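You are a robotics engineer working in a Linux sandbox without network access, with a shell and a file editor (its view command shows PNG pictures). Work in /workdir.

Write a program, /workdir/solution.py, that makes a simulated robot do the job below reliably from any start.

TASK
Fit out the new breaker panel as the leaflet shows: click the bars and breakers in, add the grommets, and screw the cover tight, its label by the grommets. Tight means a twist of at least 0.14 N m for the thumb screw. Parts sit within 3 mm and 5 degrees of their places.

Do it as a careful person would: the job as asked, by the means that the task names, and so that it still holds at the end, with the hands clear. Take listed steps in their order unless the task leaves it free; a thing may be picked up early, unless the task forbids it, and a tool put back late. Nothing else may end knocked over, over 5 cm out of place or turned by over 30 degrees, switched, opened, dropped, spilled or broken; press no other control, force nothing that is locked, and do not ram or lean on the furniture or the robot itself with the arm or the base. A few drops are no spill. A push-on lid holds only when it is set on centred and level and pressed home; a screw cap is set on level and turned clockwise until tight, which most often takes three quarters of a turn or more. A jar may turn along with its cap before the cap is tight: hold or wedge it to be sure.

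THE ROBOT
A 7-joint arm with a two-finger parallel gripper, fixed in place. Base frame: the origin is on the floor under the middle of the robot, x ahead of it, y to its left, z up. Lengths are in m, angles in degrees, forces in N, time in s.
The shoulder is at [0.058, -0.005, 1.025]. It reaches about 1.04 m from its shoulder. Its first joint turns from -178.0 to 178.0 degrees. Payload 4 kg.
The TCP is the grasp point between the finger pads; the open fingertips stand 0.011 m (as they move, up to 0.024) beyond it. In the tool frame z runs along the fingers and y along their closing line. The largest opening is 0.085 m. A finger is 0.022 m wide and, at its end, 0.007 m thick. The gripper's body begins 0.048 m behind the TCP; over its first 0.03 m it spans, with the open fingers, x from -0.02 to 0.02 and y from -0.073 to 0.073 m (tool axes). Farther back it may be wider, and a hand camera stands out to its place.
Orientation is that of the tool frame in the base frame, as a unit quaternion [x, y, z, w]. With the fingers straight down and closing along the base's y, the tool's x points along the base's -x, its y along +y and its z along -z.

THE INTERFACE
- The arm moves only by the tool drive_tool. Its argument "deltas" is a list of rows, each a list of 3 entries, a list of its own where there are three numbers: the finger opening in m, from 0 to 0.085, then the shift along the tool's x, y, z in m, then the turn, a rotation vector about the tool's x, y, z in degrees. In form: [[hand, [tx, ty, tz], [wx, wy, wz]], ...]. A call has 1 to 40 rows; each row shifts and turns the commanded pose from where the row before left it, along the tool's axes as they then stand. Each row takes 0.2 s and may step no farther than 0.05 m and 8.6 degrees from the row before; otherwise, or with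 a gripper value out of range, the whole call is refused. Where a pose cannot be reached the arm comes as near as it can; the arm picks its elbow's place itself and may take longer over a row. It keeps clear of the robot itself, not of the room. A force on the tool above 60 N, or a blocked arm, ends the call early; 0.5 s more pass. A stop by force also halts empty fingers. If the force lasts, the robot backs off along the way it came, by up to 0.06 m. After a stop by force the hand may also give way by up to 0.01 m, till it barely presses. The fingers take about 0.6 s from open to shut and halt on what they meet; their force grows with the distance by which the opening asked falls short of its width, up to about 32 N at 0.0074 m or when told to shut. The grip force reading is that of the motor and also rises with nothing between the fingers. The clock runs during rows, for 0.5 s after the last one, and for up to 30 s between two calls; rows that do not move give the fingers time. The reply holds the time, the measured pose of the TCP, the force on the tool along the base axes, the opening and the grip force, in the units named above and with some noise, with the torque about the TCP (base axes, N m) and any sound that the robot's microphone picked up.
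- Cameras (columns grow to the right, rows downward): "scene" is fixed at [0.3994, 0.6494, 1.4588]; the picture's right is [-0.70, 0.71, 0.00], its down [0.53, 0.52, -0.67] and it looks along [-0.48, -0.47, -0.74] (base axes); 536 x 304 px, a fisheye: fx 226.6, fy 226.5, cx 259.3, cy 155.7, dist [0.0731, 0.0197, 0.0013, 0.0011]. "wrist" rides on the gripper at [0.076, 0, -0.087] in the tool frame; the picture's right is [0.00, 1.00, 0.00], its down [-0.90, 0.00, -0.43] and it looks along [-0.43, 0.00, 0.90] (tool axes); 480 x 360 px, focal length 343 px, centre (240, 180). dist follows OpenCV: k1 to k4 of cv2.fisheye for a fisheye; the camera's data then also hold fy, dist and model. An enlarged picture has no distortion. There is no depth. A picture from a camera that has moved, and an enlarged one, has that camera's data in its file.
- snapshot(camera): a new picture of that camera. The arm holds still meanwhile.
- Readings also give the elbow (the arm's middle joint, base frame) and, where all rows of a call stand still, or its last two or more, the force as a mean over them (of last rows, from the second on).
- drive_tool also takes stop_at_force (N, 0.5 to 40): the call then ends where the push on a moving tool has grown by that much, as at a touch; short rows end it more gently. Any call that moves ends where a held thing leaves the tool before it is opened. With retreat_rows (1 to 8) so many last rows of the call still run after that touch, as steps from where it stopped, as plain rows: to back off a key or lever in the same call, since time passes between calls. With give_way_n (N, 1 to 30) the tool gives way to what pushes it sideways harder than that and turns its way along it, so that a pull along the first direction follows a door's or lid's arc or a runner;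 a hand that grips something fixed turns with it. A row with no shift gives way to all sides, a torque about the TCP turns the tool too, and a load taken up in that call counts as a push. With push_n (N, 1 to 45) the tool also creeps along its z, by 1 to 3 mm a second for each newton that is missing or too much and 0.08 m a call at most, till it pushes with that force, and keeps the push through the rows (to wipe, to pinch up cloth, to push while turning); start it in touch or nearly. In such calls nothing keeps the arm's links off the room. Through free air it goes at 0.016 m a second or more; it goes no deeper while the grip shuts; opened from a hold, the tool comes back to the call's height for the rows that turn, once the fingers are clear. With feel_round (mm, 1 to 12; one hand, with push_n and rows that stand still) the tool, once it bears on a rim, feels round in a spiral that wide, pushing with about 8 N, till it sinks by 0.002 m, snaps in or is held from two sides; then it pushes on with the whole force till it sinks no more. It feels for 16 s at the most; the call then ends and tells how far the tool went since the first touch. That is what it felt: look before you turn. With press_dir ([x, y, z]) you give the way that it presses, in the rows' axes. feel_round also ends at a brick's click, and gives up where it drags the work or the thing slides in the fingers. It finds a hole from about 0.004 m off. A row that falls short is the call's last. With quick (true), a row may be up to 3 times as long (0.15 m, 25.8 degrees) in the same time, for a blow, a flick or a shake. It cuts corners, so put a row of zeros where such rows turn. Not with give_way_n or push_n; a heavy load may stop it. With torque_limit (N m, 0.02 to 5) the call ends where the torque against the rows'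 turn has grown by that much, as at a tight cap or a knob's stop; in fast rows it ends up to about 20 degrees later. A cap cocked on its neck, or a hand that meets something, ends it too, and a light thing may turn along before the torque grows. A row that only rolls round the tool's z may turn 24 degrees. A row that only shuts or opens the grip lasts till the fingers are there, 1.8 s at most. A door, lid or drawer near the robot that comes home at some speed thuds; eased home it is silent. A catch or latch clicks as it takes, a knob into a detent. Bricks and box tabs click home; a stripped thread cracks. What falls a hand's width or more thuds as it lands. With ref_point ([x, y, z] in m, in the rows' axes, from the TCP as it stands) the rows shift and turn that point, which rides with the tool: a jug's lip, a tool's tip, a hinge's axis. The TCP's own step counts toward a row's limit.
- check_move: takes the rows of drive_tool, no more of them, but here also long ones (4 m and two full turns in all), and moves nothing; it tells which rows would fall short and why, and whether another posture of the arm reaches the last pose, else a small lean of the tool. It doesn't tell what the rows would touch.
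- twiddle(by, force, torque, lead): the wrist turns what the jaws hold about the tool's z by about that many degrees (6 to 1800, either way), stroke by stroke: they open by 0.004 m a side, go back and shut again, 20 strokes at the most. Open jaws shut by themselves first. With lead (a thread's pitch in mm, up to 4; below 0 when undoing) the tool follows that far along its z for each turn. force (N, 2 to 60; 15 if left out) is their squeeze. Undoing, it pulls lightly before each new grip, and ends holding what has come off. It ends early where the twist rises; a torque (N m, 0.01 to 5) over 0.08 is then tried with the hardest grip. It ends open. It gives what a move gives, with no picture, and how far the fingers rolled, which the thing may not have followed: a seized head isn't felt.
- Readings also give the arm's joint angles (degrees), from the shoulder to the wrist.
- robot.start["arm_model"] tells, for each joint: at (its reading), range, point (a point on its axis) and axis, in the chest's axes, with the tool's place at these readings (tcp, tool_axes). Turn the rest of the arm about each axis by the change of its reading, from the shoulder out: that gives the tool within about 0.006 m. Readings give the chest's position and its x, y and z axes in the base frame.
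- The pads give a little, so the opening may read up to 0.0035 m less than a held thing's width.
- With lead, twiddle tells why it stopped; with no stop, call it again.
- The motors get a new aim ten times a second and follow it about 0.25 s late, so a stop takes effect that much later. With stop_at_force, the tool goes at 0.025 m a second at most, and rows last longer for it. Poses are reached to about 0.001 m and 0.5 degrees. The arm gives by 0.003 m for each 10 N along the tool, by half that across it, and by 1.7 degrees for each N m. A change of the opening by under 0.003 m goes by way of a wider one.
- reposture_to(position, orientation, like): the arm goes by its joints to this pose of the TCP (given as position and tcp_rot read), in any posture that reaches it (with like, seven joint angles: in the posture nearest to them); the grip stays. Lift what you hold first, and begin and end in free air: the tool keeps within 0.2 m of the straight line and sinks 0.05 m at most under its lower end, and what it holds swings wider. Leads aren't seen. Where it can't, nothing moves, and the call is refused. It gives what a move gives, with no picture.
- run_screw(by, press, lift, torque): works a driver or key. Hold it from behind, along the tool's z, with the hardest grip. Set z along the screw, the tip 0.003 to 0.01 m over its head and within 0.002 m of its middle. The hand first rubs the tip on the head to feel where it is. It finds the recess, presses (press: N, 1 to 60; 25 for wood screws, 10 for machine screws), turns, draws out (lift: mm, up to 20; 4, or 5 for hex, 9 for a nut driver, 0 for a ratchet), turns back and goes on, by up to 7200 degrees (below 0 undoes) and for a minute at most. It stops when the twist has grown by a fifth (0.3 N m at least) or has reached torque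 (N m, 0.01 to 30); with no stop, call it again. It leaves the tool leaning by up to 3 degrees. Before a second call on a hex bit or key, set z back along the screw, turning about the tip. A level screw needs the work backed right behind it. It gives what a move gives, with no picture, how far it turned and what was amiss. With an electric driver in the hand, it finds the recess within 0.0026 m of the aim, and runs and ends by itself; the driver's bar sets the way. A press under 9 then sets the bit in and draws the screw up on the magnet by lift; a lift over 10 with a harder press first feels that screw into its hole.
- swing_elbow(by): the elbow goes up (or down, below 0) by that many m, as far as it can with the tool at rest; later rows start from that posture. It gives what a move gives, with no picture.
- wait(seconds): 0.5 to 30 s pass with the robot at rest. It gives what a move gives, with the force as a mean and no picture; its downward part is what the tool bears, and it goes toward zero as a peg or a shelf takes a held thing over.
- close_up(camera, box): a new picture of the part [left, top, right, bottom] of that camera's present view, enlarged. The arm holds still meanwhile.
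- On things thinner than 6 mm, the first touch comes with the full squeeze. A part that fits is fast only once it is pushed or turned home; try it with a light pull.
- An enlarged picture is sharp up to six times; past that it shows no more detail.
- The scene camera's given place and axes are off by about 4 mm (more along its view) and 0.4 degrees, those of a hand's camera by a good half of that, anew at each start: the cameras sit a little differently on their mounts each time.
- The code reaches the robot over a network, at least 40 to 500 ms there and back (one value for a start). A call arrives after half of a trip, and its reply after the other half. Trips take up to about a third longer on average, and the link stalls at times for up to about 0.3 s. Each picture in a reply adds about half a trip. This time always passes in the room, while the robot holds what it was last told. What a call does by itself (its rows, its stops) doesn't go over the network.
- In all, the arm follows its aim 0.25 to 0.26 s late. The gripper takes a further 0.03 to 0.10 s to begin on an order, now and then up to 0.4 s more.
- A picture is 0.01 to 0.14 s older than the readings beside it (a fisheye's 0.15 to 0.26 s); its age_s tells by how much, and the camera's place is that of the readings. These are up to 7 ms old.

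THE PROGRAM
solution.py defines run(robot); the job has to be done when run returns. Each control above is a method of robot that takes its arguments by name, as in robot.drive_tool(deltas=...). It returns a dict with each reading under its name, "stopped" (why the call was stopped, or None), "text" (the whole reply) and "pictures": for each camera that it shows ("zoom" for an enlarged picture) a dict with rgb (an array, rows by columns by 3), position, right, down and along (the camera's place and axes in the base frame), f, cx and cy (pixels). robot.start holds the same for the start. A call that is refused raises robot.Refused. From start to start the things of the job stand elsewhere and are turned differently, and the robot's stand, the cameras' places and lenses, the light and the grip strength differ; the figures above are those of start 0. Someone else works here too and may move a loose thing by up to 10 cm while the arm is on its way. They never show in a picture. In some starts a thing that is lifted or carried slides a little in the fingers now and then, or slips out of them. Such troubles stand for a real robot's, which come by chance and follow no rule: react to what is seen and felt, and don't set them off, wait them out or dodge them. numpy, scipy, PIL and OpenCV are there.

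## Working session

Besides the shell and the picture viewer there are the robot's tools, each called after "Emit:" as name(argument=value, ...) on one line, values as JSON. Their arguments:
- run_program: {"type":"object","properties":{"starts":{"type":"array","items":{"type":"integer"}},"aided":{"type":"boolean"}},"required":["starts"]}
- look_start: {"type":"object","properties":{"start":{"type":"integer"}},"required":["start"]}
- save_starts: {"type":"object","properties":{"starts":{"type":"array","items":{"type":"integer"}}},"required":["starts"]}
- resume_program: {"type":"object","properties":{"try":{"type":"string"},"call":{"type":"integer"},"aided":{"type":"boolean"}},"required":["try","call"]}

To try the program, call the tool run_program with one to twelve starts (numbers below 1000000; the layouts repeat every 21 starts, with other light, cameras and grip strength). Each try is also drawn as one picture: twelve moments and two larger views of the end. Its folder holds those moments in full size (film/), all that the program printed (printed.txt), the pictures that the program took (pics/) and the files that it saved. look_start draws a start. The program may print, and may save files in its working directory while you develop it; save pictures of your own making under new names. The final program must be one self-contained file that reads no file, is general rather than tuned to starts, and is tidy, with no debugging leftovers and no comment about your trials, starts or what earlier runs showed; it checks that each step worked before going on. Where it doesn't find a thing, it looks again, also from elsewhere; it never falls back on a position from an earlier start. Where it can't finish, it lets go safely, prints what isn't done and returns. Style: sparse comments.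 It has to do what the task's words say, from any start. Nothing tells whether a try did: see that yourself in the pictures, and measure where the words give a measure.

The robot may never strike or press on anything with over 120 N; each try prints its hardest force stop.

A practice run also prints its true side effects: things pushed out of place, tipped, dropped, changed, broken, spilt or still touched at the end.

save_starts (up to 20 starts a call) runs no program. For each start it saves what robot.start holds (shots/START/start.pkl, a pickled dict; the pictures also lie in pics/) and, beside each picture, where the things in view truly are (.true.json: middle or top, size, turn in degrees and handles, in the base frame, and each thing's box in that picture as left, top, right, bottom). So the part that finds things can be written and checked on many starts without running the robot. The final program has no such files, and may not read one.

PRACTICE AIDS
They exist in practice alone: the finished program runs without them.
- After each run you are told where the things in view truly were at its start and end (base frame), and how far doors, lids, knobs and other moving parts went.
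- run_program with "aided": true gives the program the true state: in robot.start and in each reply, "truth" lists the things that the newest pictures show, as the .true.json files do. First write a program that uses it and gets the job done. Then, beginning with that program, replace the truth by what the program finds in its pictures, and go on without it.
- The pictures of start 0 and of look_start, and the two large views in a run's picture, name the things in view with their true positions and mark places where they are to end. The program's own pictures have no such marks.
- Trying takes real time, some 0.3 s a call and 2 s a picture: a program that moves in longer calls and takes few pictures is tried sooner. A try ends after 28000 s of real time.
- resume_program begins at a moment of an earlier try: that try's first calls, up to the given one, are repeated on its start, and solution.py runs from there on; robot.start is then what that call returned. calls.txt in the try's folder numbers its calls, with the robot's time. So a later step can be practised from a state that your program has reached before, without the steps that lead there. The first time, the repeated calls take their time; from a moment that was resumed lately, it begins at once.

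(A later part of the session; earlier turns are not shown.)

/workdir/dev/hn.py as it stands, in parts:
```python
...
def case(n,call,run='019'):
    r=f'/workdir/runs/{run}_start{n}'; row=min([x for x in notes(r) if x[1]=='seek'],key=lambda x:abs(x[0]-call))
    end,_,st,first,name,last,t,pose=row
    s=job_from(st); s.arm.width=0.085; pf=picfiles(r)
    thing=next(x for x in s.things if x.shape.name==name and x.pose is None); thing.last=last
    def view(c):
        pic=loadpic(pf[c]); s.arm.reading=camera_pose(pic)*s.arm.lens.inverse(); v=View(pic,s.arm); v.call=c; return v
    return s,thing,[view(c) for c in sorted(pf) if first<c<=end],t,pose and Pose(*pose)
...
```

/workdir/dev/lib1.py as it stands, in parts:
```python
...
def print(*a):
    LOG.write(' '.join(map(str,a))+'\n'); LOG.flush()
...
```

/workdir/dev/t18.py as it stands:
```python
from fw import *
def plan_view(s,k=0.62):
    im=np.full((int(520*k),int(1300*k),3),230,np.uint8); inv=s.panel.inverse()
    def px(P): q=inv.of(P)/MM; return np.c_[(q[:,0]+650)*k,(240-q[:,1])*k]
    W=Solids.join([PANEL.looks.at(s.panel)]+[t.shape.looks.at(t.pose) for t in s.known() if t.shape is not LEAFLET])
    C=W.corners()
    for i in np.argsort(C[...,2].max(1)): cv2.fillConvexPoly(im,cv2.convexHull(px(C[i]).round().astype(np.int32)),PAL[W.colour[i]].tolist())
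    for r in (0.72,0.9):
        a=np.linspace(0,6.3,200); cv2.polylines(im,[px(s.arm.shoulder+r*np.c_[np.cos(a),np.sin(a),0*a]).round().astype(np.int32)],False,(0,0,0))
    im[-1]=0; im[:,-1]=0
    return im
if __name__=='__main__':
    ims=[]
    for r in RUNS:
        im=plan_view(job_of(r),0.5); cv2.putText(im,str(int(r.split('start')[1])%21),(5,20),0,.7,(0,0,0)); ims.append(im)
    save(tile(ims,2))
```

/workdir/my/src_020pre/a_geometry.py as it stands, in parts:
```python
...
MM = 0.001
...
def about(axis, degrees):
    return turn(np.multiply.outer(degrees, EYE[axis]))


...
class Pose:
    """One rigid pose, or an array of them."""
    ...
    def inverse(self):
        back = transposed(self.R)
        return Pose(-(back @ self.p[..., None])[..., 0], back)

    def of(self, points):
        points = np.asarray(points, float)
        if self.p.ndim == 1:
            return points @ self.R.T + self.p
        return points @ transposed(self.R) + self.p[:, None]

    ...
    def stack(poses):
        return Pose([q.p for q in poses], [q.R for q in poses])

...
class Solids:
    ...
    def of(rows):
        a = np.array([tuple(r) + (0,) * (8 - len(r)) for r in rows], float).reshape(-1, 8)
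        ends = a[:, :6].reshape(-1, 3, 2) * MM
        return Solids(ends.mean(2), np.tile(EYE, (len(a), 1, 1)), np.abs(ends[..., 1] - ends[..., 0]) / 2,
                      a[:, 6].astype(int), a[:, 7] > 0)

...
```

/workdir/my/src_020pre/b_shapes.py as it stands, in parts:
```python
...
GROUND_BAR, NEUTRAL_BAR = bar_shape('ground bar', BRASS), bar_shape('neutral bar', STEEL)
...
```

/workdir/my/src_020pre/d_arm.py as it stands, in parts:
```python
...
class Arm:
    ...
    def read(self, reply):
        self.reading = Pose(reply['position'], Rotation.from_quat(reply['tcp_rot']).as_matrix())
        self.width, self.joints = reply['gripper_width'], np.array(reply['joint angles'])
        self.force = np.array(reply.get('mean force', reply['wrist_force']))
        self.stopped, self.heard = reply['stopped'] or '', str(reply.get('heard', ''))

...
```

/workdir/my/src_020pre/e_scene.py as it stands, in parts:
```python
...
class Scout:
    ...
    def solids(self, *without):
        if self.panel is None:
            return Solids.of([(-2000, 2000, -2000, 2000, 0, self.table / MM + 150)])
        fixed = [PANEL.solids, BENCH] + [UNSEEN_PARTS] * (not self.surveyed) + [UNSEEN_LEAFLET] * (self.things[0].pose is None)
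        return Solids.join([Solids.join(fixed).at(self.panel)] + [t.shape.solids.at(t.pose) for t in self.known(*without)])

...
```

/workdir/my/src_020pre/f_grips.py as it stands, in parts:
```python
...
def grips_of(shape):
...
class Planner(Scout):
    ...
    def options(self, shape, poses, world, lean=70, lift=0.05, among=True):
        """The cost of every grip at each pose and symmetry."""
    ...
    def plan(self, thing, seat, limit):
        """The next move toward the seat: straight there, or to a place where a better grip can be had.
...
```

```bash
cd /workdir/dev; cat fw.py hn.py hook.py sub.py lg.sh t66.py; cat x7.py; ls; ls ..; ls ../tries | tail -15
```

```text
import glob, json, pickle, time, sys
SRC=''.join(open(f).read() for f in sorted(glob.glob('/workdir/src/*.py')))
open('/tmp/src_all.py','w').write(SRC); exec(compile(SRC,'/tmp/src_all.py','exec'))
from PIL import Image
def loadpic(f):
    d=json.load(open(f[:-4]+'.json')); d['rgb']=np.array(Image.open(f).convert('RGB')); return d
def save(im,f='my/m.png'): Image.fromarray(np.asarray(im).astype(np.uint8)).save('/workdir/'+f)
def tile(ims,cols):
    h=max(i.shape[0] for i in ims); w=max(i.shape[1] for i in ims); W=np.zeros((h*((len(ims)+cols-1)//cols),w*cols,3),np.uint8)
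    for k,i in enumerate(ims): W[k//cols*h:k//cols*h+i.shape[0],k%cols*w:k%cols*w+i.shape[1]]=i
    return W
class FakeArm:
    def __init__(s): s.mount=Pose(); s.gain=1; s.tone=TABLE_TONE; s.width=0.085; s.lens=Pose([0.076,0,-0.0876],np.array([[0,1,0],[-0.9028,0,-0.43],[-0.43,0,0.9028]]).T)
    def view(s,pic,width=0.085):
        if isinstance(pic,str): pic=loadpic(pic)
        s.pose=s.reading=camera_pose(pic)*s.lens.inverse(); s.bias=EYE; s.width=width; return View(pic,s)
def draw(view,items,k=2,im=None):
    if im is None: im=cv2.resize(view.rgb,None,fx=k,fy=k,interpolation=cv2.INTER_CUBIC)
    for shape,pose,*c in items:
        rows=view.outline(shape,pose)
        for (u,v) in view.project(pose.of(rows[:,:3]))[0]:
            cv2.circle(im,(int(round((u+.5)*k-.5)),int(round((v+.5)*k-.5))),1 if k>1.5 else 0,c[0] if c else (255,0,255),-1)
    return im
PAL=np.array([(200,160,110),(255,240,190),(130,130,140),(0,0,0),(255,0,0),(0,0,255),(255,255,0),(0,170,0),(255,255,255),(190,130,0),(150,220,255),(255,0,255)],np.uint8)
RUNS=sorted(glob.glob('/workdir/runs/011_start*')+glob.glob('/workdir/runs/012_start*'))
def loadrun(r):
    a=FakeArm(); fs=sorted(glob.glob(r+'/pics/*_wrist.png'))[1:]
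    c=pickle.load(open(r+'/cal.pkl','rb')); a.mount=Pose(*c['mount'])
    vs=[a.view(f) for f in fs[-13:]]
    a.tone=np.median([v.tone for v in vs[:6]],0); vs=[a.view(f) for f in fs[-13:]]
    return a,vs,Pose(*c['panel'])
SHAPES={s.name:s for s in list(globals().values()) if isinstance(s,Shape)}
def loaditems(r): return [(SHAPES[n],Pose(p,R)) for n,p,R in pickle.load(open(r+'/items.pkl','rb'))]
np.set_printoptions(suppress=True,linewidth=250,precision=2)
def fmt(a):
    if isinstance(a,(float,np.floating)): return '%.3g'%a
    if isinstance(a,np.ndarray): return '['+' '.join('%.*f'%(1 if np.abs(a).max()>1.01 else 3,x) for x in a.ravel())+']'
    if isinstance(a,list): return '['+' '.join(map(fmt,a))+']'
    return str(a)
QUIET=[0]
def log(*a):
    if not QUIET[0]: print(*map(fmt,a))
def keep(*a): pass
note=keep
class Dummy:
    Refused=KeyError
    def __init__(s,n): s.start=pickle.load(open(f'/workdir/shots/{n}/start.pkl','rb'))
def job_of(r):
    n=int(r.split('start')[1])%21; s=Fitter(Dummy(n)); items=loaditems(r); s.panel=items[0][1]; s.table=s.panel.p[2]-0.0004; s.surveyed=True
    for sh,p in items[1:]: next(t for t in s.things if t.shape is sh and t.pose is None).pose=p
    return s
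def picfiles(r):
    calls=[l.split() for l in open(r+'/calls.txt') if l.split()[0].isdigit()]
    calls=[int(c[0]) for c in calls if c[3] in ('snapshot','close_up')]
    fs=sorted([f for f in glob.glob(r+'/pics/*.png') if not f.split('/')[-1].startswith('000')],key=lambda f:int(f.split('/')[-1].split('_')[0]))
    return dict(zip(calls[len(calls)-len(fs):],fs))
def keeps(r):
    out=[]; f=open(r+'/keep.pkl','rb'); pf=picfiles(r)
    while True:
        try: d=pickle.load(f)
        except EOFError: return out
        d['run']=r; d['file']=pf.get(d['call']); out.append(d)
def job_from(d,n=None):
    s=Fitter(Dummy(0)); a=s.arm
    s.panel,s.table,a.mount,a.tone,a.opening,a.width,s.surveyed=Pose(*d['panel']),d['table'],Pose(*d['mount']),d['tone'],d['opening'],d['width'],True
    a.gain=d.get("gain",1); a.shoulder,a.upper,a.fore,a.wrist=d['arm']; a.lens=Pose(*d['lens']); a.reading=Pose(*d['tool']); a.bias=d.get('bias',EYE); a.aim=a.pose
    for t,(n,p,placed) in zip(sorted(s.things,key=lambda t:t.shape.name),sorted(d['things'],key=lambda t:t[0])): t.pose,t.placed=p and Pose(*p),placed
    return s
def view_of(d,s=None):
    s=s or job_from(d); return View(loadpic(d['file']),s.arm)
def ortho2(view,pose,origin,u,v,ulim,vlim,k=8):
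    U,V=np.meshgrid(np.arange(ulim[0],ulim[1],1/k),np.arange(vlim[1],vlim[0],-1/k))
    P=(np.array(origin)+U[...,None]*np.array(u)+V[...,None]*np.array(v))*MM
    px=view.project(pose.of(P.reshape(-1,3)))[0].reshape(U.shape+(2,)).astype(np.float32)
    im=cv2.remap(view.rgb,px,None,cv2.INTER_CUBIC)
    for x in range(int(np.ceil(ulim[0]/5)*5),int(ulim[1]),5):
        cv2.line(im,(int((x-ulim[0])*k),0),(int((x-ulim[0])*k),10 if x%10==0 else 5),(255,0,255))
        if x%10==0: cv2.putText(im,str(x),(int((x-ulim[0])*k)+2,18),0,.35,(255,0,255))
    for y in range(int(np.ceil(vlim[0]/5)*5),int(vlim[1]),5):
        cv2.line(im,(0,int((vlim[1]-y)*k)),(10,int((vlim[1]-y)*k)),(255,0,255)); cv2.putText(im,str(y),(12,int((vlim[1]-y)*k)+3),0,.35,(255,0,255))
    return im
exec(open('/workdir/dev/fw.py').read())
def notes(r):
    out=[]
    try: f=open(r+'/notes.pkl','rb')
    except FileNotFoundError: return out
    while True:
        try: out.append(pickle.load(f))
        except EOFError: return out
def case(n,call,run='019'):
    r=f'/workdir/runs/{run}_start{n}'; row=min([x for x in notes(r) if x[1]=='seek'],key=lambda x:abs(x[0]-call))
    end,_,st,first,name,last,t,pose=row
    s=job_from(st); s.arm.width=0.085; pf=picfiles(r)
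    thing=next(x for x in s.things if x.shape.name==name and x.pose is None); thing.last=last
    def view(c):
        pic=loadpic(pf[c]); s.arm.reading=camera_pose(pic)*s.arm.lens.inverse(); v=View(pic,s.arm); v.call=c; return v
    return s,thing,[view(c) for c in sorted(pf) if first<c<=end],t,pose and Pose(*pose)
def crop(v,centre,items=(),half=70,k=3):
    u=v.project(centre)[0]; im=draw(v,items,k); x,y=(np.clip(u,half,[480-half,360-half])*k).astype(int); h=half*k
    im=im[y-h:y+h,x-h:x+h].copy(); cv2.putText(im,str(v.call),(3,14),0,.5,(0,255,0)); return im
GT={(g[0],g[1]):g for g in pickle.load(open('/workdir/my/gt019.pkl','rb'))}
def gt(n,c): g=GT[n,c]; return Pose(g[3],g[4])


import time, pickle, os, traceback
np.set_printoptions(suppress=True, linewidth=250, precision=2)
LOG=open('log.txt','w'); CLOCK=[0,0.0]; T0=time.process_time()
def fmt(a):
    if isinstance(a,(float,np.floating)): return '%.3g'%a
    if isinstance(a,np.ndarray): return '['+' '.join('%.*f'%(1 if np.abs(a).max()>1.01 else 3,x) for x in a.ravel())+']'
    if isinstance(a,list): return '['+' '.join(map(fmt,a))+']'
    return str(a)
def log(*a): LOG.write('%d %.0f/%.0f '%(CLOCK[0],CLOCK[1],time.process_time()-T0)+' '.join(map(fmt,a))+'\n'); LOG.flush()
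def state(s): return dict(panel=(s.panel.p,s.panel.R),table=s.table,mount=(s.arm.mount.p,s.arm.mount.R),tone=s.arm.tone,gain=s.arm.gain,bias=s.arm.bias,lens=(s.arm.lens.p,s.arm.lens.R),width=s.arm.width,opening=s.arm.opening,
    arm=(s.arm.shoulder,s.arm.upper,s.arm.fore,s.arm.wrist),tool=(s.arm.reading.p,s.arm.reading.R),things=[(t.shape.name,None if t.pose is None else (t.pose.p,t.pose.R),t.placed) for t in s.things],call=CLOCK[0])
def keep(s,kind,view,shape,pose):
    with open('keep.pkl','ab') as f: pickle.dump(dict(state(s),kind=kind,shape=shape.name,pose=(pose.p,pose.R)),f)
def checkpoint(s,name):
    s.arm.hold_still(1); pickle.dump(state(s),open(f'state_{name}.pkl','wb')); log('CHECKPOINT',name)
def restore(s,path):
    d=pickle.load(open(path,'rb')); a=s.arm
    s.panel,s.table,a.mount,a.tone,a.opening,s.surveyed=Pose(*d['panel']),d['table'],Pose(*d['mount']),d['tone'],d['opening'],True
    for t,(n,p,placed) in zip(sorted(s.things,key=lambda t:t.shape.name),sorted(d['things'],key=lambda t:t[0])): t.pose,t.placed=p and Pose(*p),placed
    CLOCK[0]=d['call']; a.bias=d.get('bias',EYE); a.aim=a.pose
def note(*a):
    with open('notes.pkl','ab') as f: pickle.dump((CLOCK[0],)+a,f)
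class Spy:
    def __init__(s,robot,first=None):
        s.robot,s.start,s.Refused=robot,robot.start,robot.Refused
        if first: s.start={**pickle.load(open(first,'rb')),**{k:v for k,v in robot.start.items() if k!='pictures'}}
        else: pickle.dump(dict(robot.start),open('start.pkl','wb'))
    def __getattr__(s,name):
        def call(**k):
            CLOCK[0]+=1; r=getattr(s.robot,name)(**k); CLOCK[1]=r.get('t',CLOCK[1]); s.last=r; return r
        return call
import glob
def sub(f,a,b,n=1):
    f=glob.glob('/workdir/src/'+f+'_*.py')[0] if len(f)==1 else f
    s=open(f).read(); assert s.count(a)>=1,(f,a); open(f,'w').write(s.replace(a,b) if n==0 else s.replace(a,b,n))
def cut(f,a,b,new=''):
    f=glob.glob('/workdir/src/'+f+'_*.py')[0] if len(f)==1 else f
    s=open(f).read(); i=s.index(a); j=s.index(b,i+1) if b else len(s); open(f,'w').write(s[:i]+new+s[j:])
#!/bin/bash
grep -v " stock\|CHECKP\| carry True\|panel fit\|File \|\^\^\|~~" /workdir/runs/$1/log.txt | sed 's/stopped in row [0-9]*: //; s/; the comm.*//; s/the force on the tool.*/F/; s/ cost / c/; s/0.000115/0/g; s/ breaker//; s/-0\.000/0/g; s/0\.000/0/g; s/\(\.[0-9]\)00/\1/g' | cut -c1-170
exec(open('/workdir/dev/hn.py').read())
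QUIET[0]=1
part=int(sys.argv[1]); sel=eval(sys.argv[2]) if len(sys.argv)>2 else None
cases=[g for g in GT.values() if not (g[0]==105 and g[1]>1100 or g[0]==114 and g[1]>70 or g[0]==116 and g[1]==178)]
cases=[g for g in cases if (g[0],g[1]) in sel] if sel else cases
ok=0;T=0
for n,c,name,p,R,err,tilt in cases[part::2]:
    s,thing,vs,t,pose=case(n,c); P=Pose(p,R); sh=thing.shape
    for x in s.things: x.fast=x.placed and x.shape not in (GROMMET,SCREW,COVER)
    spot=np.r_[thing.last[:2],s.table+0.03]; out=[]; good=False
    if np.linalg.norm((P.of(sh.middle)-spot)[:2])>0.2 or not vs[0].shows(P.of(sh.middle)): continue
    for k in (2,4):
        t0=time.time(); s.review(vs[k-2:k],spot,0.25); fs=[f for f in s.hunt(thing,vs[:k],spot,0.2) if f.likely]; T+=time.time()-t0
        ref=s.sight(s.evidence(sh,vs[:k],thing),P)
        if fs:
            f=fs[0]; d=np.linalg.norm(f.pose.of(sh.middle)-P.of(sh.middle))/MM; a=sh.apart(f.pose.R,P.R); good=d<5 and a<15
            out.append('d %.0f a %.0f [%.2f %.2f %.2f m %.2f]'%(d,a,f.fit,f.colour,f.edge,f.merit))
        else: out.append('none')
        out.append('ref [%.2f %.2f %.2f m %.2f l %.2f]'%(ref.fit,ref.colour,ref.edge,ref.merit,ref.lead))
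        if good: break
    ok+=good and k==2
    if not (good and k==2) or sel: print(n,c,name,(s.panel.inverse().of(P.of(sh.middle))/MM).round(),tilt,*out,'GOOD' if good else 'BAD',flush=True)
print('first-time ok',ok,'of',len(cases[part::2]),'time',T)
real_run=run
RNG=np.random.default_rng(int(abs(hash(os.getcwd()))%100000))
def truth_of(s):
    r=s.arm.robot; out=[]
    for t in r.truths: 
        if 'centre' in t: out.append(t)
    return out
class Spy2(Spy):
    truths=[]
    def __getattr__(s,name):
        def call(**k):
            CLOCK[0]+=1; r=getattr(s.robot,name)(**k); CLOCK[1]=r.get('t',CLOCK[1]); s.last=r
            if name=='snapshot' and r.get('truth'): s.truths=r['truth']
            return r
        return call
_carry=Fitter.carry
DROPPED=set()
def carry(s,pose,over=()):
    arm,thing=s.arm,s.held; goal=s.panel.inverse().of(pose.p)/MM
    inside=abs(goal[0])<160 and abs(goal[1])<96; key=(thing.shape.name,round(goal[0]))
    chance=0.75 if 'breaker' in thing.shape.name else 0.5 if 'bar' in thing.shape.name else 0
    if inside and key not in DROPPED:
        DROPPED.add(key)
        if RNG.random()<chance:
            stops=s.way(pose*s.hold,s.load(thing.shape,s.hold,s.width),s.solids(thing),0.014,laden=True,over=over)
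            if stops:
                route=arm.route(stops,step=0.02); P=s.panel.inverse().of((route*s.hold.inverse()).of([thing.shape.middle])[:,0])/MM
                ks=np.nonzero((np.abs(P[:,0])<200)&(np.abs(P[:,1])<125))[0]; k=max(int(RNG.choice(ks)),1)
                steps=route[:-1].inverse()*route[1:]
                rows=[[arm.opening,a.tolist(),b.tolist()] for a,b in zip(steps.p,turn_vector(steps.R))][:k+1]
                for r in rows[-2:]: r[0]=min(s.width+0.03,0.085)
                rows+=[[rows[-1][0],STILL,STILL]]*3
                for f in range(0,len(rows),40): arm.read(arm.robot.drive_tool(deltas=rows[f:f+40]))
                arm.aim=arm.pose; arm.opening=0.085; s.forced=thing; log('FORCED')
                s.check_grip()
    _carry(s,pose,over)
Fitter.carry=carry
_seek=Scout.seek
def true_one(s,thing):
    name={'red':'breaker','blue':'breaker','yellow':'breaker'}.get(thing.shape.name.split()[0],thing.shape.name)
    c=[t for t in truth_of(s) if t['name']==name or name in ('grommet','cover') and name in t['name']]
    c=[t for t in c if all(np.linalg.norm(o.middle-t['centre'])>0.008 for o in s.known(thing))]
    return min(c,key=lambda t:np.linalg.norm(np.array(t['centre'])-thing.last)) if c else None
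def seek(s,thing):
    if thing.last is None: return _seek(s,thing)
    first=CLOCK[0]; st=state(s); last=thing.last; global WIDE_TOUR
    W,WIDE_TOUR=WIDE_TOUR,()
    try: _seek(s,thing)
    except Failure: pass
    WIDE_TOUR=W
    t=true_one(s,thing)
    if t is None and thing.pose is None: log('VERDICT unseen'); return _seek(s,thing)
    err=np.linalg.norm(thing.middle-t['centre'])/MM if t and thing.pose is not None else 999
    log('VERDICT',thing.shape.name,'OK' if err<4 else 'BAD',float(err),t and s.panel.inverse().of(t['centre'])/MM,t and t['tilt'],'calls',CLOCK[0]-first)
    if t and err>=4:
        c=np.array(t['centre']); thing.pose=thing.shape.resting(*c[:2],c[2]-0.035,EYE)
        views=s.look_twice(c,0.23); views+=s.look_twice(c,0.23,views); thing.pose=None
        found=[f for _ in range(3) for f in s.hunt(thing,views,c,0.07) if np.linalg.norm(f.pose.of(thing.shape.middle)-c)<0.005]
        if found: thing.pose,thing.views=max(found,key=lambda f:f.merit).pose,views
        log('HELPED',bool(found))
    note('seek',st,first,thing.shape.name,last,t,None if thing.pose is None else (thing.pose.p,thing.pose.R))
    if thing.pose is None: raise Failure('truth did not help')
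Scout.seek=seek
def fit_out(s):
    s.survey()
    for count,seat in enumerate(s.seats[:NSEATS],1):
        for earlier in s.seats[:count]:
            if not earlier.filled: s.install(earlier)
        log('FILLED',count-1)
NSEATS=20
Fitter.fit_out=fit_out
def run(robot):
    try: real_run(Spy2(robot))
    except Exception: log(traceback.format_exc()); print(traceback.format_exc())
ba.py
build.sh
c1.py
c2.py
c3.py
e1.py
e2.py
e3.py
e4.py
e5.py
e6.py
fw.py
hn.py
hook.py
lg.sh
lib0.py
lib1.py
mont.py
sub.py
t1.py
t10.py
t11.py
t12.py
t13.py
t14.py
t15.py
t16.py
t17.py
t18.py
t19.py
t2.py
t20.py
t21.py
t22.py
t23.py
t24.py
t25.py
t26.py
t27.py
t28.py
t29.py
t3.py
t30.py
t31.py
t32.py
t33.py
t34.py
t35.py
t36.py
t37.py
t38.py
t39.py
t4.py
t40.py
t41.py
t42.py
t43.py
t44.py
t45.py
t46.py
t47.py
t48.py
t49.py
t5.py
t50.py
t51.py
t52.py
t53.py
t54.py
t55.py
t56.py
t57.py
t58.py
t59.py
t6.py
t60.py
t61.py
t62.py
t63.py
t64.py
t65.py
t66.py
t67.py
t7.py
t8.py
t9.py
undef.py
vis.py
x1.py
x2.py
x3.py
x4.py
x5.py
x6.py
x7.py
dev
my
pics
runs
shots
solution.py
src
start0ls: cannot access '../tries': No such file or directory
```

```bash
cd /workdir/dev; ./lg.sh 019_start114 | sed -n 1,60p | cut -c1-220; cat x6.py; cat t20.py
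```

```text
14 33/4 calibrated 0.879 [0.736 0.239 0.741] -44.9 [-0.366 0.438 0.312] [-0.039 -0.128 0.034] [-0.075 -0.026 0.1]
28 52/58 move neutral bar final c4.39 w 0.012 hold [4.9 -0.0 31.5] [-0.5 0 -0.866] lean 30 30
30 85/58  inspect neutral bar 0.875 0.764 0.656 [0.444 0.525 0] 0.151
30 85/58  review ground bar 1 0.722 0.877 0.92 0.562 [0.6 1.0 0.0]
34 90/58  grip 12.1 [0.115 -0.209 -0.302] [-0.050 0.080 0.4]
35 94/58 FORCED
35 94/58  DROP neutral bar [-67.1 -91.9 98.7] 0.042 
36 95/58 MISHAP the neutral bar slipped out of the fingers
41 101/59  review blue 2 1.12 0.807 0.624 0.57 [-0.130 0.002 0]
41 101/60  review blue 2 1.41 0.794 0.653 0.607 [0.050 -0.097 0]
41 101/60  review yellow 2 0.736 0.716 0.559 0.5 [-0.444 -0.236 0]
41 101/60  review ground bar 2 1.39 0.549 0.309 0.314 [-0.183 0.2 0]
41 101/60  review grommet 2 1.27 0.914 0.467 0.492 [0.293 -0.058 0]
41 101/60  review grommet 2 0.927 0.848 0.423 0.519 [0.032 -0.203 0]
41 101/61  review thumb screw 2 0.315 0.764 0.736 0.392 [-0.351 0.553 0]
41 101/61  review thumb screw 2 0.327 0.767 0.544 0.366 [0.696 -0.016 0]
41 101/68 
    hunt neutral bar [-86.2 -116.9 5.6] [0 1.0 0] [61.7 48.1 37.9 23.8 60.9] 12 
    hunt neutral bar [-85.9 -116.8 5.6] [0 -1.0 0] [60.8 49.3 39.8 23.3 59.5] 12 
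    hunt neutral bar [-78.3 -117.7 5.6] [0 1.0 0] [61.3 41.4 31.3 23.6 67.3] 12 
    hunt neutral bar [-83.4 -118.9 23.1] [0.013 0.991 -0.135] [79.5 73.0 63.0 68.4 121.5] -1.65 
    hunt neutral bar [-83.4 -120.6 21.5] [0.031 0.999 -0.012] [77.0 73.2 54.0 66.7 124.3] 0.0823 
    hunt neutral bar [-83.9 -121.3 21.9] [0.010 0.975 -0.221] [77.9 71.5 60.2 68.6 129.2] -0.489 
    hunt neutral bar [-83.7 -120.8 20.9] [0.012 -0.995 0.097] [72.4 68.0 53.0 58.9 122.5] -0.0462 
    hunt neutral bar [-83.5 -120.7 21.0] [-0.014 -0.999 -0.036] [74.4 75.5 55.2 65.9 129.2] -0.293
45 115/76 
    hunt neutral bar [-90.5 -114.4 5.6] [0 -1.0 0] [69.2 62.6 41.1 21.5 39.8] 12 
    hunt neutral bar [-84.1 -114.8 5.6] [0 1.0 0] [68.6 60.0 42.4 20.6 40.1] 12 
    hunt neutral bar [-93.3 -114.2 5.6] [0 -1.0 0] [66.1 61.8 38.1 22.9 50.7] 12 
    hunt neutral bar [-84.1 -119.8 21.2] [0 0.999 -0.034] [84.2 81.0 60.1 72.1 112.3] -1.31 
    hunt neutral bar [-81.7 -118.7 23.4] [-0.001 -0.410 0.912] [64.4 70.9 42.5 50.8 138.0] -0.918 
    hunt neutral bar [-83.7 -120.9 22.5] [0.005 -0.972 -0.235] [83.5 83.4 52.7 59.4 83.1] -1.32 
    hunt neutral bar [-81.4 -120.4 23.0] [-0.002 0.941 0.340] [60.9 84.4 29.0 48.6 119.4] -1.24 
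    hunt neutral bar [-84.0 -120.0 22.2] [0.010 0.991 0.131] [77.2 84.4 56.5 68.7 120.8] -1.64
45 115/76 VERDICT neutral bar OK 1.16 [-84.6 -118.9 21.3] 90 calls 9
45 115/120 slide neutral bar 48 0.014 0.004 [1.1 1.2 1.2 1.2 1.3] 0578 from [-87.0 -119.0 20.2] [42.4 -42.4 0.0] [0.012 0.327 -0.945] to [-41.7 -162.3 21.3] -1.53e-14
47 148/120  inspect neutral bar 0.771 0.766 0.5 [-0.181 0.426 0] 0.0457
47 148/120  review ground bar 1 0.211 0.853 0.701 0.519 [0.264 0.614 0]
52 157/121  slid 17.6 [42.8 -42.2 1.2] [0.3 0.4 -0.4] 
60 168/121  review blue 2 0.832 0.792 0.642 0.456 [-0.480 -0.015 0]
60 168/122  review blue 2 1.11 0.794 0.641 0.552 [-0.182 0.173 0]
60 168/122  review ground bar 2 1.45 0.706 0.803 0.45 [-0.187 -0.155 0]
60 168/122  review grommet 2 1.19 0.875 0.454 0.541 [0.103 0.163 0]
60 168/122  review grommet 2 1.38 0.853 0.35 0.454 [-0.043 -0.065 0]
60 168/123  review grommet 2 0.694 0.864 0.234 0.484 [0.146 -0.438 0]
60 168/123  review thumb screw 2 0.343 0.715 0.738 0.375 [-0.111 0.307 0]
60 168/123  review thumb screw 2 0.194 0.746 0.669 0.442 [0.050 -0.040 0]
60 168/123  review thumb screw 2 0.423 0.809 0.573 0.41 [0.645 0.477 0]
60 168/123  review thumb screw 2 0.266 0.842 0.471 0.312 [0.795 0.170 0]
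60 168/130 
    hunt neutral bar [-38.7 -130.6 5.6] [0 -1.0 0] [76.9 82.7 51.8 71.2 127.8] -0.699 
    hunt neutral bar [-38.9 -130.6 5.6] [0 -1.0 0] [77.3 82.6 51.4 71.7 127.8] -0.683 
    hunt neutral bar [-39.0 -130.6 5.6] [0 -1.0 0] [77.2 82.6 51.4 71.5 127.8] -0.652 
    hunt neutral bar [-39.1 -128.7 7.8] [-0.002 0.933 -0.359] [75.3 83.2 56.2 54.2 89.8] 3.15 
    hunt neutral bar [-38.8 -130.8 5.6] [0 -1.0 0] [76.5 81.6 51.6 70.5 128.2] -0.624 
    hunt neutral bar [-38.9 -130.6 5.6] [0 -1.0 0] [76.7 82.7 51.5 70.9 127.8] -0.678 
    hunt neutral bar [-38.9 -130.6 5.6] [0 -1.0 0] [76.8 82.8 51.4 71.1 127.8] -0.661 
    hunt neutral bar [-39.2 -128.8 7.0] [-0.008 0.919 -0.395] [78.7 82.0 55.4 59.3 96.5] 3
64 182/138 
    hunt neutral bar [-27.0 -129.7 5.6] [0 -1.0 0] [72.0 64.8 49.3 59.9 129.9] -1.46 
real_run=run
_tighten=Fitter.tighten
def tighten(s,seat):
    _tighten(s,seat)
    try:
        arm=s.arm; c=s.take_crank(seat); op=arm.opening; out=[]
        for lim in (0.12,0.14,0.16,0.18,0.20,0.23,0.26):
            if not out or c.angle-c.end<22:
                if out: arm.grip(op); c.go_back()
                arm.grip(0); F=arm.robot.last['grip_force']
            a=c.angle; t=c.twist(20,4,lim); out.append('%.2f:%s%.0f'%(lim,'T' if t else '-',a-c.angle))
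            if not t: break
        log('EXP F',F,'tilt',between(c.hold.R[:,2],-UP),c.hold.p/MM,*out); s.let_go(op)
    except Exception: log(traceback.format_exc())
Fitter.tighten=tighten
def run(robot):
    try: real_run(Spy(robot))
    except Exception: log(traceback.format_exc()); print(traceback.format_exc())
from t18 import *
import os
def lay(n): return job_from(pickle.load(open(f'/workdir/my/lay_{n}.pkl','rb')))
LAYS=list(range(21))
def plan_all(s,which,limit=4):
    for k,seat in enumerate(leaflet_seats()):
        t=time.time(); goal=s.panel*Pose(seat.spot)
        ths=sorted([t for t in s.things if t.shape is seat.shape and not t.placed and t.pose],key=lambda t:np.linalg.norm(t.middle-goal.p))
        if not ths: continue
        th=ths[0]
        for _ in range(5*(k in which)):
            try: th,m=s.next_move(ths,seat)
            except Failure as e: print('NONE',e); break
            th.pose=m.target; ths.sort(key=lambda t:t is not th)
            if m.final: break
            if m.push is not None: pass
            elif m.slop>ROOM: th.pose=m.target.raised(-0.01)
            else: th.pose=th.shape.levelled(m.target.raised(-0.008*(th.shape is COVER)-0.007*(th.shape is SCREW)),s.table)
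        th.pose,th.placed=goal,True
        if time.time()-t>8: print('   %.1fs'%(time.time()-t))
if __name__=='__main__':
    for n in eval(sys.argv[1]):
        print('LAYOUT',n); plan_all(lay(n),eval(sys.argv[2]))
```

```bash
cd /workdir/dev; ./lg.sh 019_start114 | grep -v "hunt\|review\|^[0-9 /]*$" | sed -n 8,60p | cut -c1-200; cat > t68.py <<'E'
exec(open('/workdir/dev/hn.py').read())
s,thing,vs,t,pose=case(114,int(sys.argv[1])); thing.pose=pose; print(s.panel.inverse().of(thing.middle)/MM,(s.panel.inverse()*pose).R)
seat=s.seats[0]; shape=thing.shape; world=s.solids(thing)
here=s.options(shape,Pose.stack([pose]),world)[0]; print('here',here.min())
for tilt in seat.tilts:
    goal = s.panel * Pose(seat.spot, about(0, tilt))
    there = s.options(shape, Pose.stack([goal]), world, 47, 0.045, grips_of(shape).lever < 0.027); print(tilt,there.min(),np.isfinite(there).sum())
t0=time.time(); print(s.plan(thing,seat,4),time.time()-t0)
E
OMP_NUM_THREADS=1 python3 t68.py 130
```

```text
45 115/76 VERDICT neutral bar OK 1.16 [-84.6 -118.9 21.3] 90 calls 9
45 115/120 slide neutral bar 48 0.014 0.004 [1.1 1.2 1.2 1.2 1.3] 0578 from [-87.0 -119.0 20.2] [42.4 -42.4 0.0] [0.012 0.327 -0.945] to [-41.7 -162.3 21.3] -1.53e-14
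47 148/120  inspect neutral bar 0.771 0.766 0.5 [-0.181 0.426 0] 0.0457
52 157/121  slid 17.6 [42.8 -42.2 1.2] [0.3 0.4 -0.4] 
64 182/139 VERDICT neutral bar OK 1.12 [-40.0 -131.0 5.3] 90 calls 9
64 182/152 slide neutral bar 11 0.014 0.013 [2.3 15.8 inf inf inf] 0.276 from [10.6 -124.7 14.8] [-0.0 -30.0 0.0] [-0.486 0.507 -0.712] to [-39.0 -160.6 5.6] 1.21e-14
66 208/152  inspect neutral bar 0.893 0.877 0.641 [-0.417 0.196 0] -0.017
71 216/153  slid 0.1 [-2.1 -5.4 -2.6] [0.2 0.1 0.5] the held thing left th
83 241/172 VERDICT neutral bar OK 1.51 [-57.0 -128.1 5.3] 90 calls 9
83 241/184 slide neutral bar 9 0 0 [17.2 inf inf inf inf] inf from [-49.6 -153.1 5.5] [-1.8 21.9 0.0] [0.002 0.045 -0.999] to [-57.9 -105.8 5.6] 3.44
83 241/201 slide neutral bar 10 0 0 [17.4 inf inf inf inf] 10.6 from [-3.5 -144.9 4.9] [-1.8 21.9 0.0] [0.017 -0.022 -1.0] to [-56.3 -119.7 5.6] 16.1
85 273/201  inspect neutral bar 0.802 0.864 0.528 [-0.031 0.558 0] -0.117
89 280/202  slid 0 [3.3 14.6 0.6] [-5.5 -10.8 2.7] 
102 307/222 VERDICT neutral bar OK 1.08 [-50.7 -140.1 5.3] 90 calls 9
111 336/242 VERDICT ground bar OK 0.872 [-88.1 -109.7 7.3] 0 calls 9
111 336/266 slide neutral bar 59 0.014 0.004 [1.3 1.3 1.3 1.3 1.3] 0.592 from [-69.5 -150.2 5.2] [-21.2 -21.2 0.0] [0.001 -0.004 -1.0] to [-71.6 -160.8 4.4] 5.75e-15
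113 368/267  inspect neutral bar 0.806 0.827 0.495 [-0.084 0.163 0] -0.0354
118 377/267  slid 16.4 [-21.7 -20.3 0.8] [0.4 0.4 -0.1] 
130 402/288 VERDICT neutral bar OK 0.734 [-71.9 -159.9 5.3] 90 calls 9
130 402/321 slide neutral bar 79 0.014 0.004 [0.857 0.857 0.857 0.857 0.857] 0.276 from [-78.4 -163.2 5.4] [30.0 -0.0 0.0] [0.113 0.065 -0.991] to [-41.6 -159.3 5.6] -3.2
132 434/321  inspect neutral bar 0.821 0.798 0.594 [-0.226 0.126 0] 0.0523
137 442/322  slid 16.2 [29.4 -0.1 1.3] [-0.7 -0.7 0.2] 
149 467/340 VERDICT neutral bar OK 0.68 [-42.9 -159.2 5.3] 90 calls 9
149 467/370 slide neutral bar 60 0.014 0.004 [0.756 0.756 0.848 0.996 0.996] 0.276 from [-41.0 -158.3 4.4] [-21.2 -21.2 0.0] [0 0 -1.0] to [-63.9 -179.9 5.6] -1.38e-14
151 499/370  inspect neutral bar 0.834 0.92 0.55 [0.149 0.199 0] -0.282
155 506/370  slid 16.3 [-21.7 -21.2 0.1] [-0.1 -0.3 -0.6] 
167 532/389 VERDICT neutral bar OK 0.443 [-64.2 -180.4 5.3] 90 calls 9
167 532/418 slide neutral bar 77 0.014 0.004 [0.734 0.734 0.734 0.840 0.840] 0.276 from [-70.4 -184.1 6.3] [-30.0 0.0 0.0] [-0.108 -0.073 -0.991] to [-94.1 -180.1 5.6] 7.
169 563/418  inspect neutral bar 0.854 0.865 0.506 [-0.108 0.428 0] -0.246
175 572/419  slid 16.3 [-31.2 0.5 1.0] [-0.5 -0.2 0.8] 
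187 598/437 VERDICT neutral bar OK 0.685 [-95.3 -180.4 5.3] 90 calls 9
187 598/471 slide neutral bar 88 0.014 0.004 [0.745 0.745 0.745 0.745 0.745] 0.276 from [-96.1 -180.9 4.4] [-21.2 21.2 0.0] [0 0 -1.0] to [-115.9 -159.0 5.6] -2.33e-14
189 631/472  inspect neutral bar 0.839 0.782 0.541 [0.043 0 0] -0.251
193 638/472  slid 16.4 [-21.4 21.6 0.4] [-0.7 0.2 0.3] 
205 663/490 VERDICT neutral bar OK 0.838 [-117.2 -159.8 5.3] 90 calls 9
205 663/516 slide neutral bar 65 0.014 0.004 [0.718 0.789 0.958 0.958 0.962] 0.276 from [-111.8 -157.0 4.4] [-0.0 -30.0 0.0] [0 0 -1.0] to [-116.4 -189.8 5.6] 1.89e-16
207 696/516  inspect neutral bar 0.832 0.746 0.516 [0.044 0.268 0] -0.283
211 703/516  slid 16.5 [0.7 -29.8 1.3] [0.9 0.3 -0.6] 
223 727/535 VERDICT neutral bar OK 0.395 [-115.8 -189.5 5.3] 90 calls 9
223 727/562 slide neutral bar 73 0.014 0.008 [1.7 1.7 1.8 1.9 1.9] 1.07 from [-114.5 -189.2 4.2] [21.2 -21.2 0.0] [0.012 -0.041 -0.999] to [-94.3 -210.9 5.4] -2.86e-14
225 763/563  inspect neutral bar 0.746 0.847 0.445 [0.522 0.105 0] -0.107
229 771/564  slid 16.8 [20.9 -20.4 0.6] [-0.3 -0.1 0.2] 
241 795/581 VERDICT neutral bar OK 1.42 [-95.3 -210.1 5.3] 90 calls 9
241 795/609 slide neutral bar 65 0.014 0.004 [0.754 0.818 0.857 0.926 0.945] 0.276 from [-91.9 -207.4 4.4] [-30.0 0.0 0.0] [0 0 -1.0] to [-124.9 -208.7 5.6] -4.24e-15
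243 830/610  inspect neutral bar 0.845 0.89 0.504 [-0.241 -0.195 0] -0.191
247 836/610  slid 16.5 [-29.9 0.1 0.6] [0 -0.6 -0.1] 
259 858/624 VERDICT neutral bar OK 0.899 [-125.0 -210.0 5.3] 90 calls 9
259 858/647 slide neutral bar 58 0.014 0.004 [0.8 0.8 0.9 1.0 1.2] 0.276 from [-122.7 -208.7 4.4] [0.0 30.0 0.0] [0 0 -1.0] to [-124.6 -179.3 5.6] -6.06e-15
261 889/647  inspect neutral bar 0.866 0.79 0.537 [-0.256 -0.114 0] -0.0745
265 895/647  slid 16.5 [0.1 29.2 0.5] [0.7 0 -0.2] 
277 915/657 VERDICT neutral bar OK 0.866 [-125.0 -180.3 5.3] 90 calls 9
277 915/674 slide neutral bar 72 0.014 0.004 [1.0 1.1 1.1 1.2 1.2] 0.489 from [-124.8 -180.7 4.4] [21.2 21.2 0.0] [0 0 -1.0] to [-103.0 -159.2 5.6] -8.79e-15
279 938/674  inspect neutral bar 0.851 0.752 0.577 [-0.067 0.274 0] -0.315
[ -71.57 -159.31    5.6 ] [[-0.87  0.    0.5 ]
 [-0.5  -0.   -0.87]
 [ 0.   -1.    0.  ]]
here 0.275699170469194
0 inf 0
1.5 2.547224059114347 24
3 1.8786353089648302 60
4.5 1.4056749762029797 94
None 0.8975634574890137
```

```bash
cd /workdir/dev; cat >> t68.py <<'E'
grips=grips_of(shape); goal = s.panel * Pose(seat.spot, about(0, 1.5))
there = s.options(shape, Pose.stack([goal]), world, 47, 0.045, grips_of(shape).lever < 0.027)
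for g in np.nonzero(np.isfinite(there[0].min(0)))[0]: print(g,there[0].min(0)[g],grips.poses.p[g]/MM,grips.poses.R[g,:,2],grips.poses.R[g,:,1],grips.cost[g])
stages=s.stages(thing,world); print(len(stages))
among = grips_of(shape).central & (grips_of(shape).cost < 1.2)
for ends in here, there[0]: among[np.argsort(ends.min(0))[:120]] = True
picks=s.options(shape, stages, world, 62, 0.03, among)
P=picks.min(1)
for k in range(len(stages)):
    print(k,stages.R[k,2],np.isfinite(P[k]).sum(),P[k].min(),'from here',(P[k]+here.min(0)).min(),'to seat',(P[k]+there[0].min(0)).min())
E
OMP_NUM_THREADS=1 python3 t68.py 130 | tail -n +10 | cut -c1-150
```

```text
726 3.025534150673719 [22.27  0.   29.57] [-0.5   0.   -0.87] [0. 1. 0.] 0.6322406094377038
727 2.6108473212134387 [23.27  0.   31.3 ] [-0.5   0.   -0.87] [0. 1. 0.] 1.0794636866503649
735 2.7814715598577724 [13.34  0.   30.1 ] [-0.5   0.   -0.87] [0. 1. 0.] 0.5674766105057955
736 2.547224059114347 [14.34  0.   31.84] [-0.5   0.   -0.87] [0. 1. 0.] 1.0445832843624752
744 3.060834085225507 [ 3.91  0.   29.77] [-0.5   0.   -0.87] [0. 1. 0.] 0.4952665033385305
745 2.65383795291919 [ 4.91  0.   31.51] [-0.5   0.   -0.87] [0. 1. 0.] 0.8943489736471613
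811 3.060834085225507 [ 3.91  0.   29.77] [-0.5   0.   -0.87] [ 0. -1.  0.] 0.4952665033385305
812 2.65383795291919 [ 4.91  0.   31.51] [-0.5   0.   -0.87] [ 0. -1.  0.] 0.8943489736471613
820 2.7814715598577724 [13.34  0.   30.1 ] [-0.5   0.   -0.87] [ 0. -1.  0.] 0.5674766105057955
821 2.547224059114347 [14.34  0.   31.84] [-0.5   0.   -0.87] [ 0. -1.  0.] 1.0445832843624752
829 3.025534150673719 [22.27  0.   29.57] [-0.5   0.   -0.87] [ 0. -1.  0.] 0.6322406094377038
830 2.6108473212134387 [23.27  0.   31.3 ] [-0.5   0.   -0.87] [ 0. -1.  0.] 1.0794636866503649
5868 3.0608340852255127 [-3.91  0.   29.77] [ 0.5   0.   -0.87] [0. 1. 0.] 0.4952665033385329
5869 2.6538379529191847 [-4.91  0.   31.51] [ 0.5   0.   -0.87] [0. 1. 0.] 0.8943489736471637
5877 2.7814715598578252 [-13.34   0.    30.1 ] [ 0.5   0.   -0.87] [0. 1. 0.] 0.567476610505793
5878 2.5472240591143764 [-14.34   0.    31.84] [ 0.5   0.   -0.87] [0. 1. 0.] 1.0445832843624725
5886 3.025534150673791 [-22.27   0.    29.57] [ 0.5   0.   -0.87] [0. 1. 0.] 0.6322406094377011
5887 2.610847321213469 [-23.27   0.    31.3 ] [ 0.5   0.   -0.87] [0. 1. 0.] 1.079463686650362
5953 3.025534150673791 [-22.27   0.    29.57] [ 0.5   0.   -0.87] [ 0. -1.  0.] 0.6322406094377011
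5954 2.610847321213469 [-23.27   0.    31.3 ] [ 0.5   0.   -0.87] [ 0. -1.  0.] 1.079463686650362
5962 2.7814715598578252 [-13.34   0.    30.1 ] [ 0.5   0.   -0.87] [ 0. -1.  0.] 0.567476610505793
5963 2.5472240591143764 [-14.34   0.    31.84] [ 0.5   0.   -0.87] [ 0. -1.  0.] 1.0445832843624725
5971 3.0608340852255127 [-3.91  0.   29.77] [ 0.5   0.   -0.87] [ 0. -1.  0.] 0.4952665033385329
5972 2.6538379529191847 [-4.91  0.   31.51] [ 0.5   0.   -0.87] [ 0. -1.  0.] 0.8943489736471637
72
0 [0. 0. 1.] 0 inf from here inf to seat inf
1 [0. 0. 1.] 38 1.347552223727361 from here inf to seat 4.011476099699341
2 [0. 0. 1.] 18 1.111675925672892 from here inf to seat 3.8455612773068815
3 [0. 0. 1.] 14 1.429961907302473 from here inf to seat 4.9336349386855245
4 [0. 0. 1.] 0 inf from here inf to seat inf
5 [0. 0. 1.] 0 inf from here inf to seat inf
6 [-1.  0.  0.] 132 0.6013244468676748 from here inf to seat inf
7 [-1.  0.  0.] 134 0.4794718670479418 from here inf to seat inf
8 [-1.  0.  0.] 68 0.398653321872672 from here inf to seat inf
9 [-1.  0.  0.] 106 0.6281820113535688 from here inf to seat inf
10 [-1.  0.  0.] 160 0.4572042206379194 from here 4.2446022971125466 to seat inf
11 [-1.  0.  0.] 74 0.39800750126705275 from here inf to seat inf
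12 [-1.  0.  0.] 132 0.6013244468676748 from here 3.756147108648957 to seat inf
13 [-1.  0.  0.] 142 0.4794718670479404 from here inf to seat 4.8409950382680265
14 [-1.  0.  0.] 68 0.3986533218726722 from here inf to seat inf
15 [-1.  0.  0.] 114 0.6281820113535677 from here inf to seat 4.348948170363568
16 [-1.  0.  0.] 160 0.45720422063791893 from here inf to seat inf
17 [-1.  0.  0.] 74 0.39800750126705287 from here inf to seat inf
18 [0. 1. 0.] 0 inf from here inf to seat inf
19 [0. 1. 0.] 14 1.8851197157676602 from here 3.740141893747558 to seat inf
20 [0. 1. 0.] 8 1.6682968498359325 from here 3.5233190278158304 to seat inf
21 [0. 1. 0.] 6 1.974397368510495 from here 4.708182244281334 to seat inf
22 [0. 1. 0.] 0 inf from here inf to seat inf
23 [0. 1. 0.] 0 inf from here inf to seat inf
24 [0. 1. 0.] 0 inf from here inf to seat inf
25 [0. 1. 0.] 14 1.8851197157676474 from here inf to seat inf
26 [0. 1. 0.] 8 1.6682968498359323 from here inf to seat inf
27 [0. 1. 0.] 6 1.9743973685104939 from here inf to seat inf
28 [0. 1. 0.] 0 inf from here inf to seat inf
29 [0. 1. 0.] 0 inf from here inf to seat inf
30 [ 0.  0. -1.] 0 inf from here inf to seat inf
31 [ 0.  0. -1.] 22 1.3475522237273396 from here inf to seat inf
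32 [ 0.  0. -1.] 10 1.1116759256728619 from here inf to seat inf
33 [ 0.  0. -1.] 10 1.429961907302475 from here inf to seat inf
34 [ 0.  0. -1.] 0 inf from here inf to seat inf
35 [ 0.  0. -1.] 0 inf from here inf to seat inf
36 [0. 0. 1.] 0 inf from here inf to seat inf
37 [0. 0. 1.] 20 1.438701245398304 from here inf to seat inf
38 [0. 0. 1.] 12 1.4172549934476821 from here inf to seat 5.3527616851151665
39 [0. 0. 1.] 0 inf from here inf to seat inf
40 [0. 0. 1.] 0 inf from here inf to seat inf
41 [0. 0. 1.] 0 inf from here inf to seat inf
42 [-1.  0.  0.] 4 3.3845398530264976 from here inf to seat inf
43 [-1.  0.  0.] 122 0.6370511505644941 from here inf to seat inf
44 [-1.  0.  0.] 96 0.6201282861474554 from here inf to seat inf
45 [-1.  0.  0.] 4 3.4937824009357525 from here 5.348804578915651 to seat inf
46 [-1.  0.  0.] 160 0.6063681887176955 from here 4.758417777106789 to seat inf
47 [-1.  0.  0.] 124 0.6402086581530072 from here 5.137612134306469 to seat inf
48 [-1.  0.  0.] 12 3.0269673039958085 from here inf to seat 5.9317639121408545
49 [-1.  0.  0.] 134 0.6370511505644929 from here inf to seat 5.363659189672214
50 [-1.  0.  0.] 100 0.6201282861474584 from here inf to seat 6.026099111440021
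51 [-1.  0.  0.] 4 3.4937824009357628 from here inf to seat inf
52 [-1.  0.  0.] 160 0.6063681887176949 from here inf to seat inf
53 [-1.  0.  0.] 124 0.6402086581530031 from here inf to seat inf
54 [0. 1. 0.] 0 inf from here inf to seat inf
55 [0. 1. 0.] 14 1.9814680632900772 from here 4.715252939060916 to seat inf
56 [0. 1. 0.] 6 1.9630326094526565 from here 4.696817485223495 to seat inf
57 [0. 1. 0.] 0 inf from here inf to seat inf
58 [0. 1. 0.] 0 inf from here inf to seat inf
59 [0. 1. 0.] 0 inf from here inf to seat inf
60 [0. 1. 0.] 0 inf from here inf to seat inf
61 [0. 1. 0.] 14 1.9814680632900732 from here inf to seat inf
62 [0. 1. 0.] 6 1.963032609452656 from here inf to seat inf
63 [0. 1. 0.] 0 inf from here inf to seat inf
64 [0. 1. 0.] 0 inf from here inf to seat inf
65 [0. 1. 0.] 0 inf from here inf to seat inf
66 [ 0.  0. -1.] 0 inf from here inf to seat inf
67 [ 0.  0. -1.] 20 1.4387012453983117 from here inf to seat inf
68 [ 0.  0. -1.] 10 1.4172549934476875 from here inf to seat inf
69 [ 0.  0. -1.] 0 inf from here inf to seat inf
70 [ 0.  0. -1.] 0 inf from here inf to seat inf
71 [ 0.  0. -1.] 0 inf from here inf to seat inf
```

```bash
cd /workdir/dev; cat >> t68.py <<'E'
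print('XX')
holding = there[0].min(0); puts=picks
for _ in range(3):
    onward = (picks.min(1) + holding).min(1) + 3
    holding = np.minimum(holding, (puts.min(1) + onward[:, None]).min(0)); print(onward)
for k in (10,12,13,15):
    g=np.nonzero(np.isfinite(P[k]))[0]; print(k,np.unique(np.c_[grips.poses.R[g,:,2],grips.width[g]*1000].round(1),axis=0).tolist())
E
OMP_NUM_THREADS=1 python3 t68.py 130 | sed -n '/XX/,$p' | cut -c1-400
```

```text
XX
[ inf 7.01 6.85 7.93  inf  inf  inf  inf  inf  inf  inf  inf  inf 7.84  inf 7.35  inf  inf  inf  inf  inf  inf  inf  inf  inf  inf  inf  inf  inf  inf  inf  inf  inf  inf  inf  inf  inf  inf 8.35  inf  inf  inf  inf  inf  inf  inf  inf  inf 8.93
 8.36 9.03  inf  inf  inf  inf  inf  inf  inf  inf  inf  inf  inf  inf  inf  inf  inf  inf  inf  inf  inf  inf  inf]
[  inf  7.01  6.85  7.93   inf   inf   inf   inf   inf   inf   inf   inf   inf  7.84 11.51  7.35   inf   inf   inf   inf   inf   inf   inf   inf   inf   inf   inf   inf   inf   inf   inf   inf   inf   inf   inf   inf   inf 12.86  8.35   inf   inf
   inf   inf   inf   inf   inf   inf   inf  8.93  8.36  9.03   inf   inf   inf   inf   inf   inf   inf   inf   inf   inf   inf   inf   inf   inf   inf   inf   inf   inf   inf   inf   inf]
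[  inf  7.01  6.85  7.93   inf   inf   inf   inf   inf   inf   inf   inf   inf  7.84 11.51  7.35   inf   inf   inf   inf   inf   inf   inf   inf   inf   inf   inf   inf   inf   inf   inf   inf   inf   inf   inf   inf   inf 12.86  8.35   inf   inf
   inf   inf   inf   inf   inf   inf   inf  8.93  8.36  9.03   inf   inf   inf   inf   inf   inf   inf   inf   inf   inf   inf   inf   inf   inf   inf   inf   inf   inf   inf   inf   inf]
10 [[-0.9, 0.5, 0.0, 14.0], [-0.8, 0.6, 0.0, 14.0], [-0.7, 0.7, 0.0, 14.0], [-0.6, 0.8, 0.0, 14.0], [-0.5, 0.9, 0.0, 14.0], [0.5, -0.9, 0.0, 14.0], [0.6, -0.8, 0.0, 14.0], [0.7, -0.7, 0.0, 14.0], [0.8, -0.6, 0.0, 14.0], [0.9, -0.5, 0.0, 14.0]]
12 [[-0.8, 0.6, 0.0, 14.0], [-0.7, 0.7, 0.0, 14.0], [-0.6, 0.8, 0.0, 14.0], [-0.5, 0.9, 0.0, 14.0], [0.5, -0.9, 0.0, 14.0], [0.6, -0.8, 0.0, 14.0], [0.7, -0.7, 0.0, 14.0], [0.8, -0.6, 0.0, 14.0]]
13 [[-0.9, 0.0, -0.5, 12.0], [-0.8, 0.0, -0.6, 12.0], [-0.7, 0.0, -0.7, 12.0], [-0.6, 0.0, -0.8, 12.0], [-0.5, 0.0, -0.9, 12.0], [0.5, 0.0, -0.9, 12.0], [0.6, 0.0, -0.8, 12.0], [0.7, 0.0, -0.7, 12.0], [0.8, 0.0, -0.6, 12.0], [0.9, 0.0, -0.5, 12.0]]
15 [[-0.8, 0.0, -0.6, 12.0], [-0.7, 0.0, -0.7, 12.0], [-0.6, 0.0, -0.8, 12.0], [-0.5, 0.0, -0.9, 12.0], [0.5, 0.0, -0.9, 12.0], [0.6, 0.0, -0.8, 12.0], [0.7, 0.0, -0.7, 12.0], [0.8, 0.0, -0.6, 12.0]]
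```

```bash
cd /workdir/dev; cat > t69.py <<'E'
exec(open('/workdir/dev/fw.py').read())
g=grips_of(NEUTRAL_BAR); k=np.abs(g.poses.R[:,0,2])>0.93
print(len(g.cost),k.sum(),(k&g.central).sum(), np.unique(g.poses.R[:,0,2].round(2)))
print(g.cost[k&g.central][:40])
E
OMP_NUM_THREADS=1 python3 t69.py
```

```text
13472 1620 460 [-1.   -0.99 -0.97 -0.92 -0.87 -0.79 -0.71 -0.61 -0.5  -0.38 -0.26 -0.13 -0.    0.13  0.26  0.38  0.5   0.61  0.71  0.79  0.87  0.92  0.97  0.99  1.  ]
[0.19 0.22 0.29 0.4  0.54 0.7  0.88 1.06 1.26 0.19 0.22 0.29 0.4  0.54 0.7  0.88 1.06 1.26 0.13 0.14 0.14 0.14 0.14 0.14 0.16 0.23 0.34 0.52 0.72 0.96 1.24 0.13 0.14 0.14 0.14 0.14 0.14 0.16 0.23 0.34]
```

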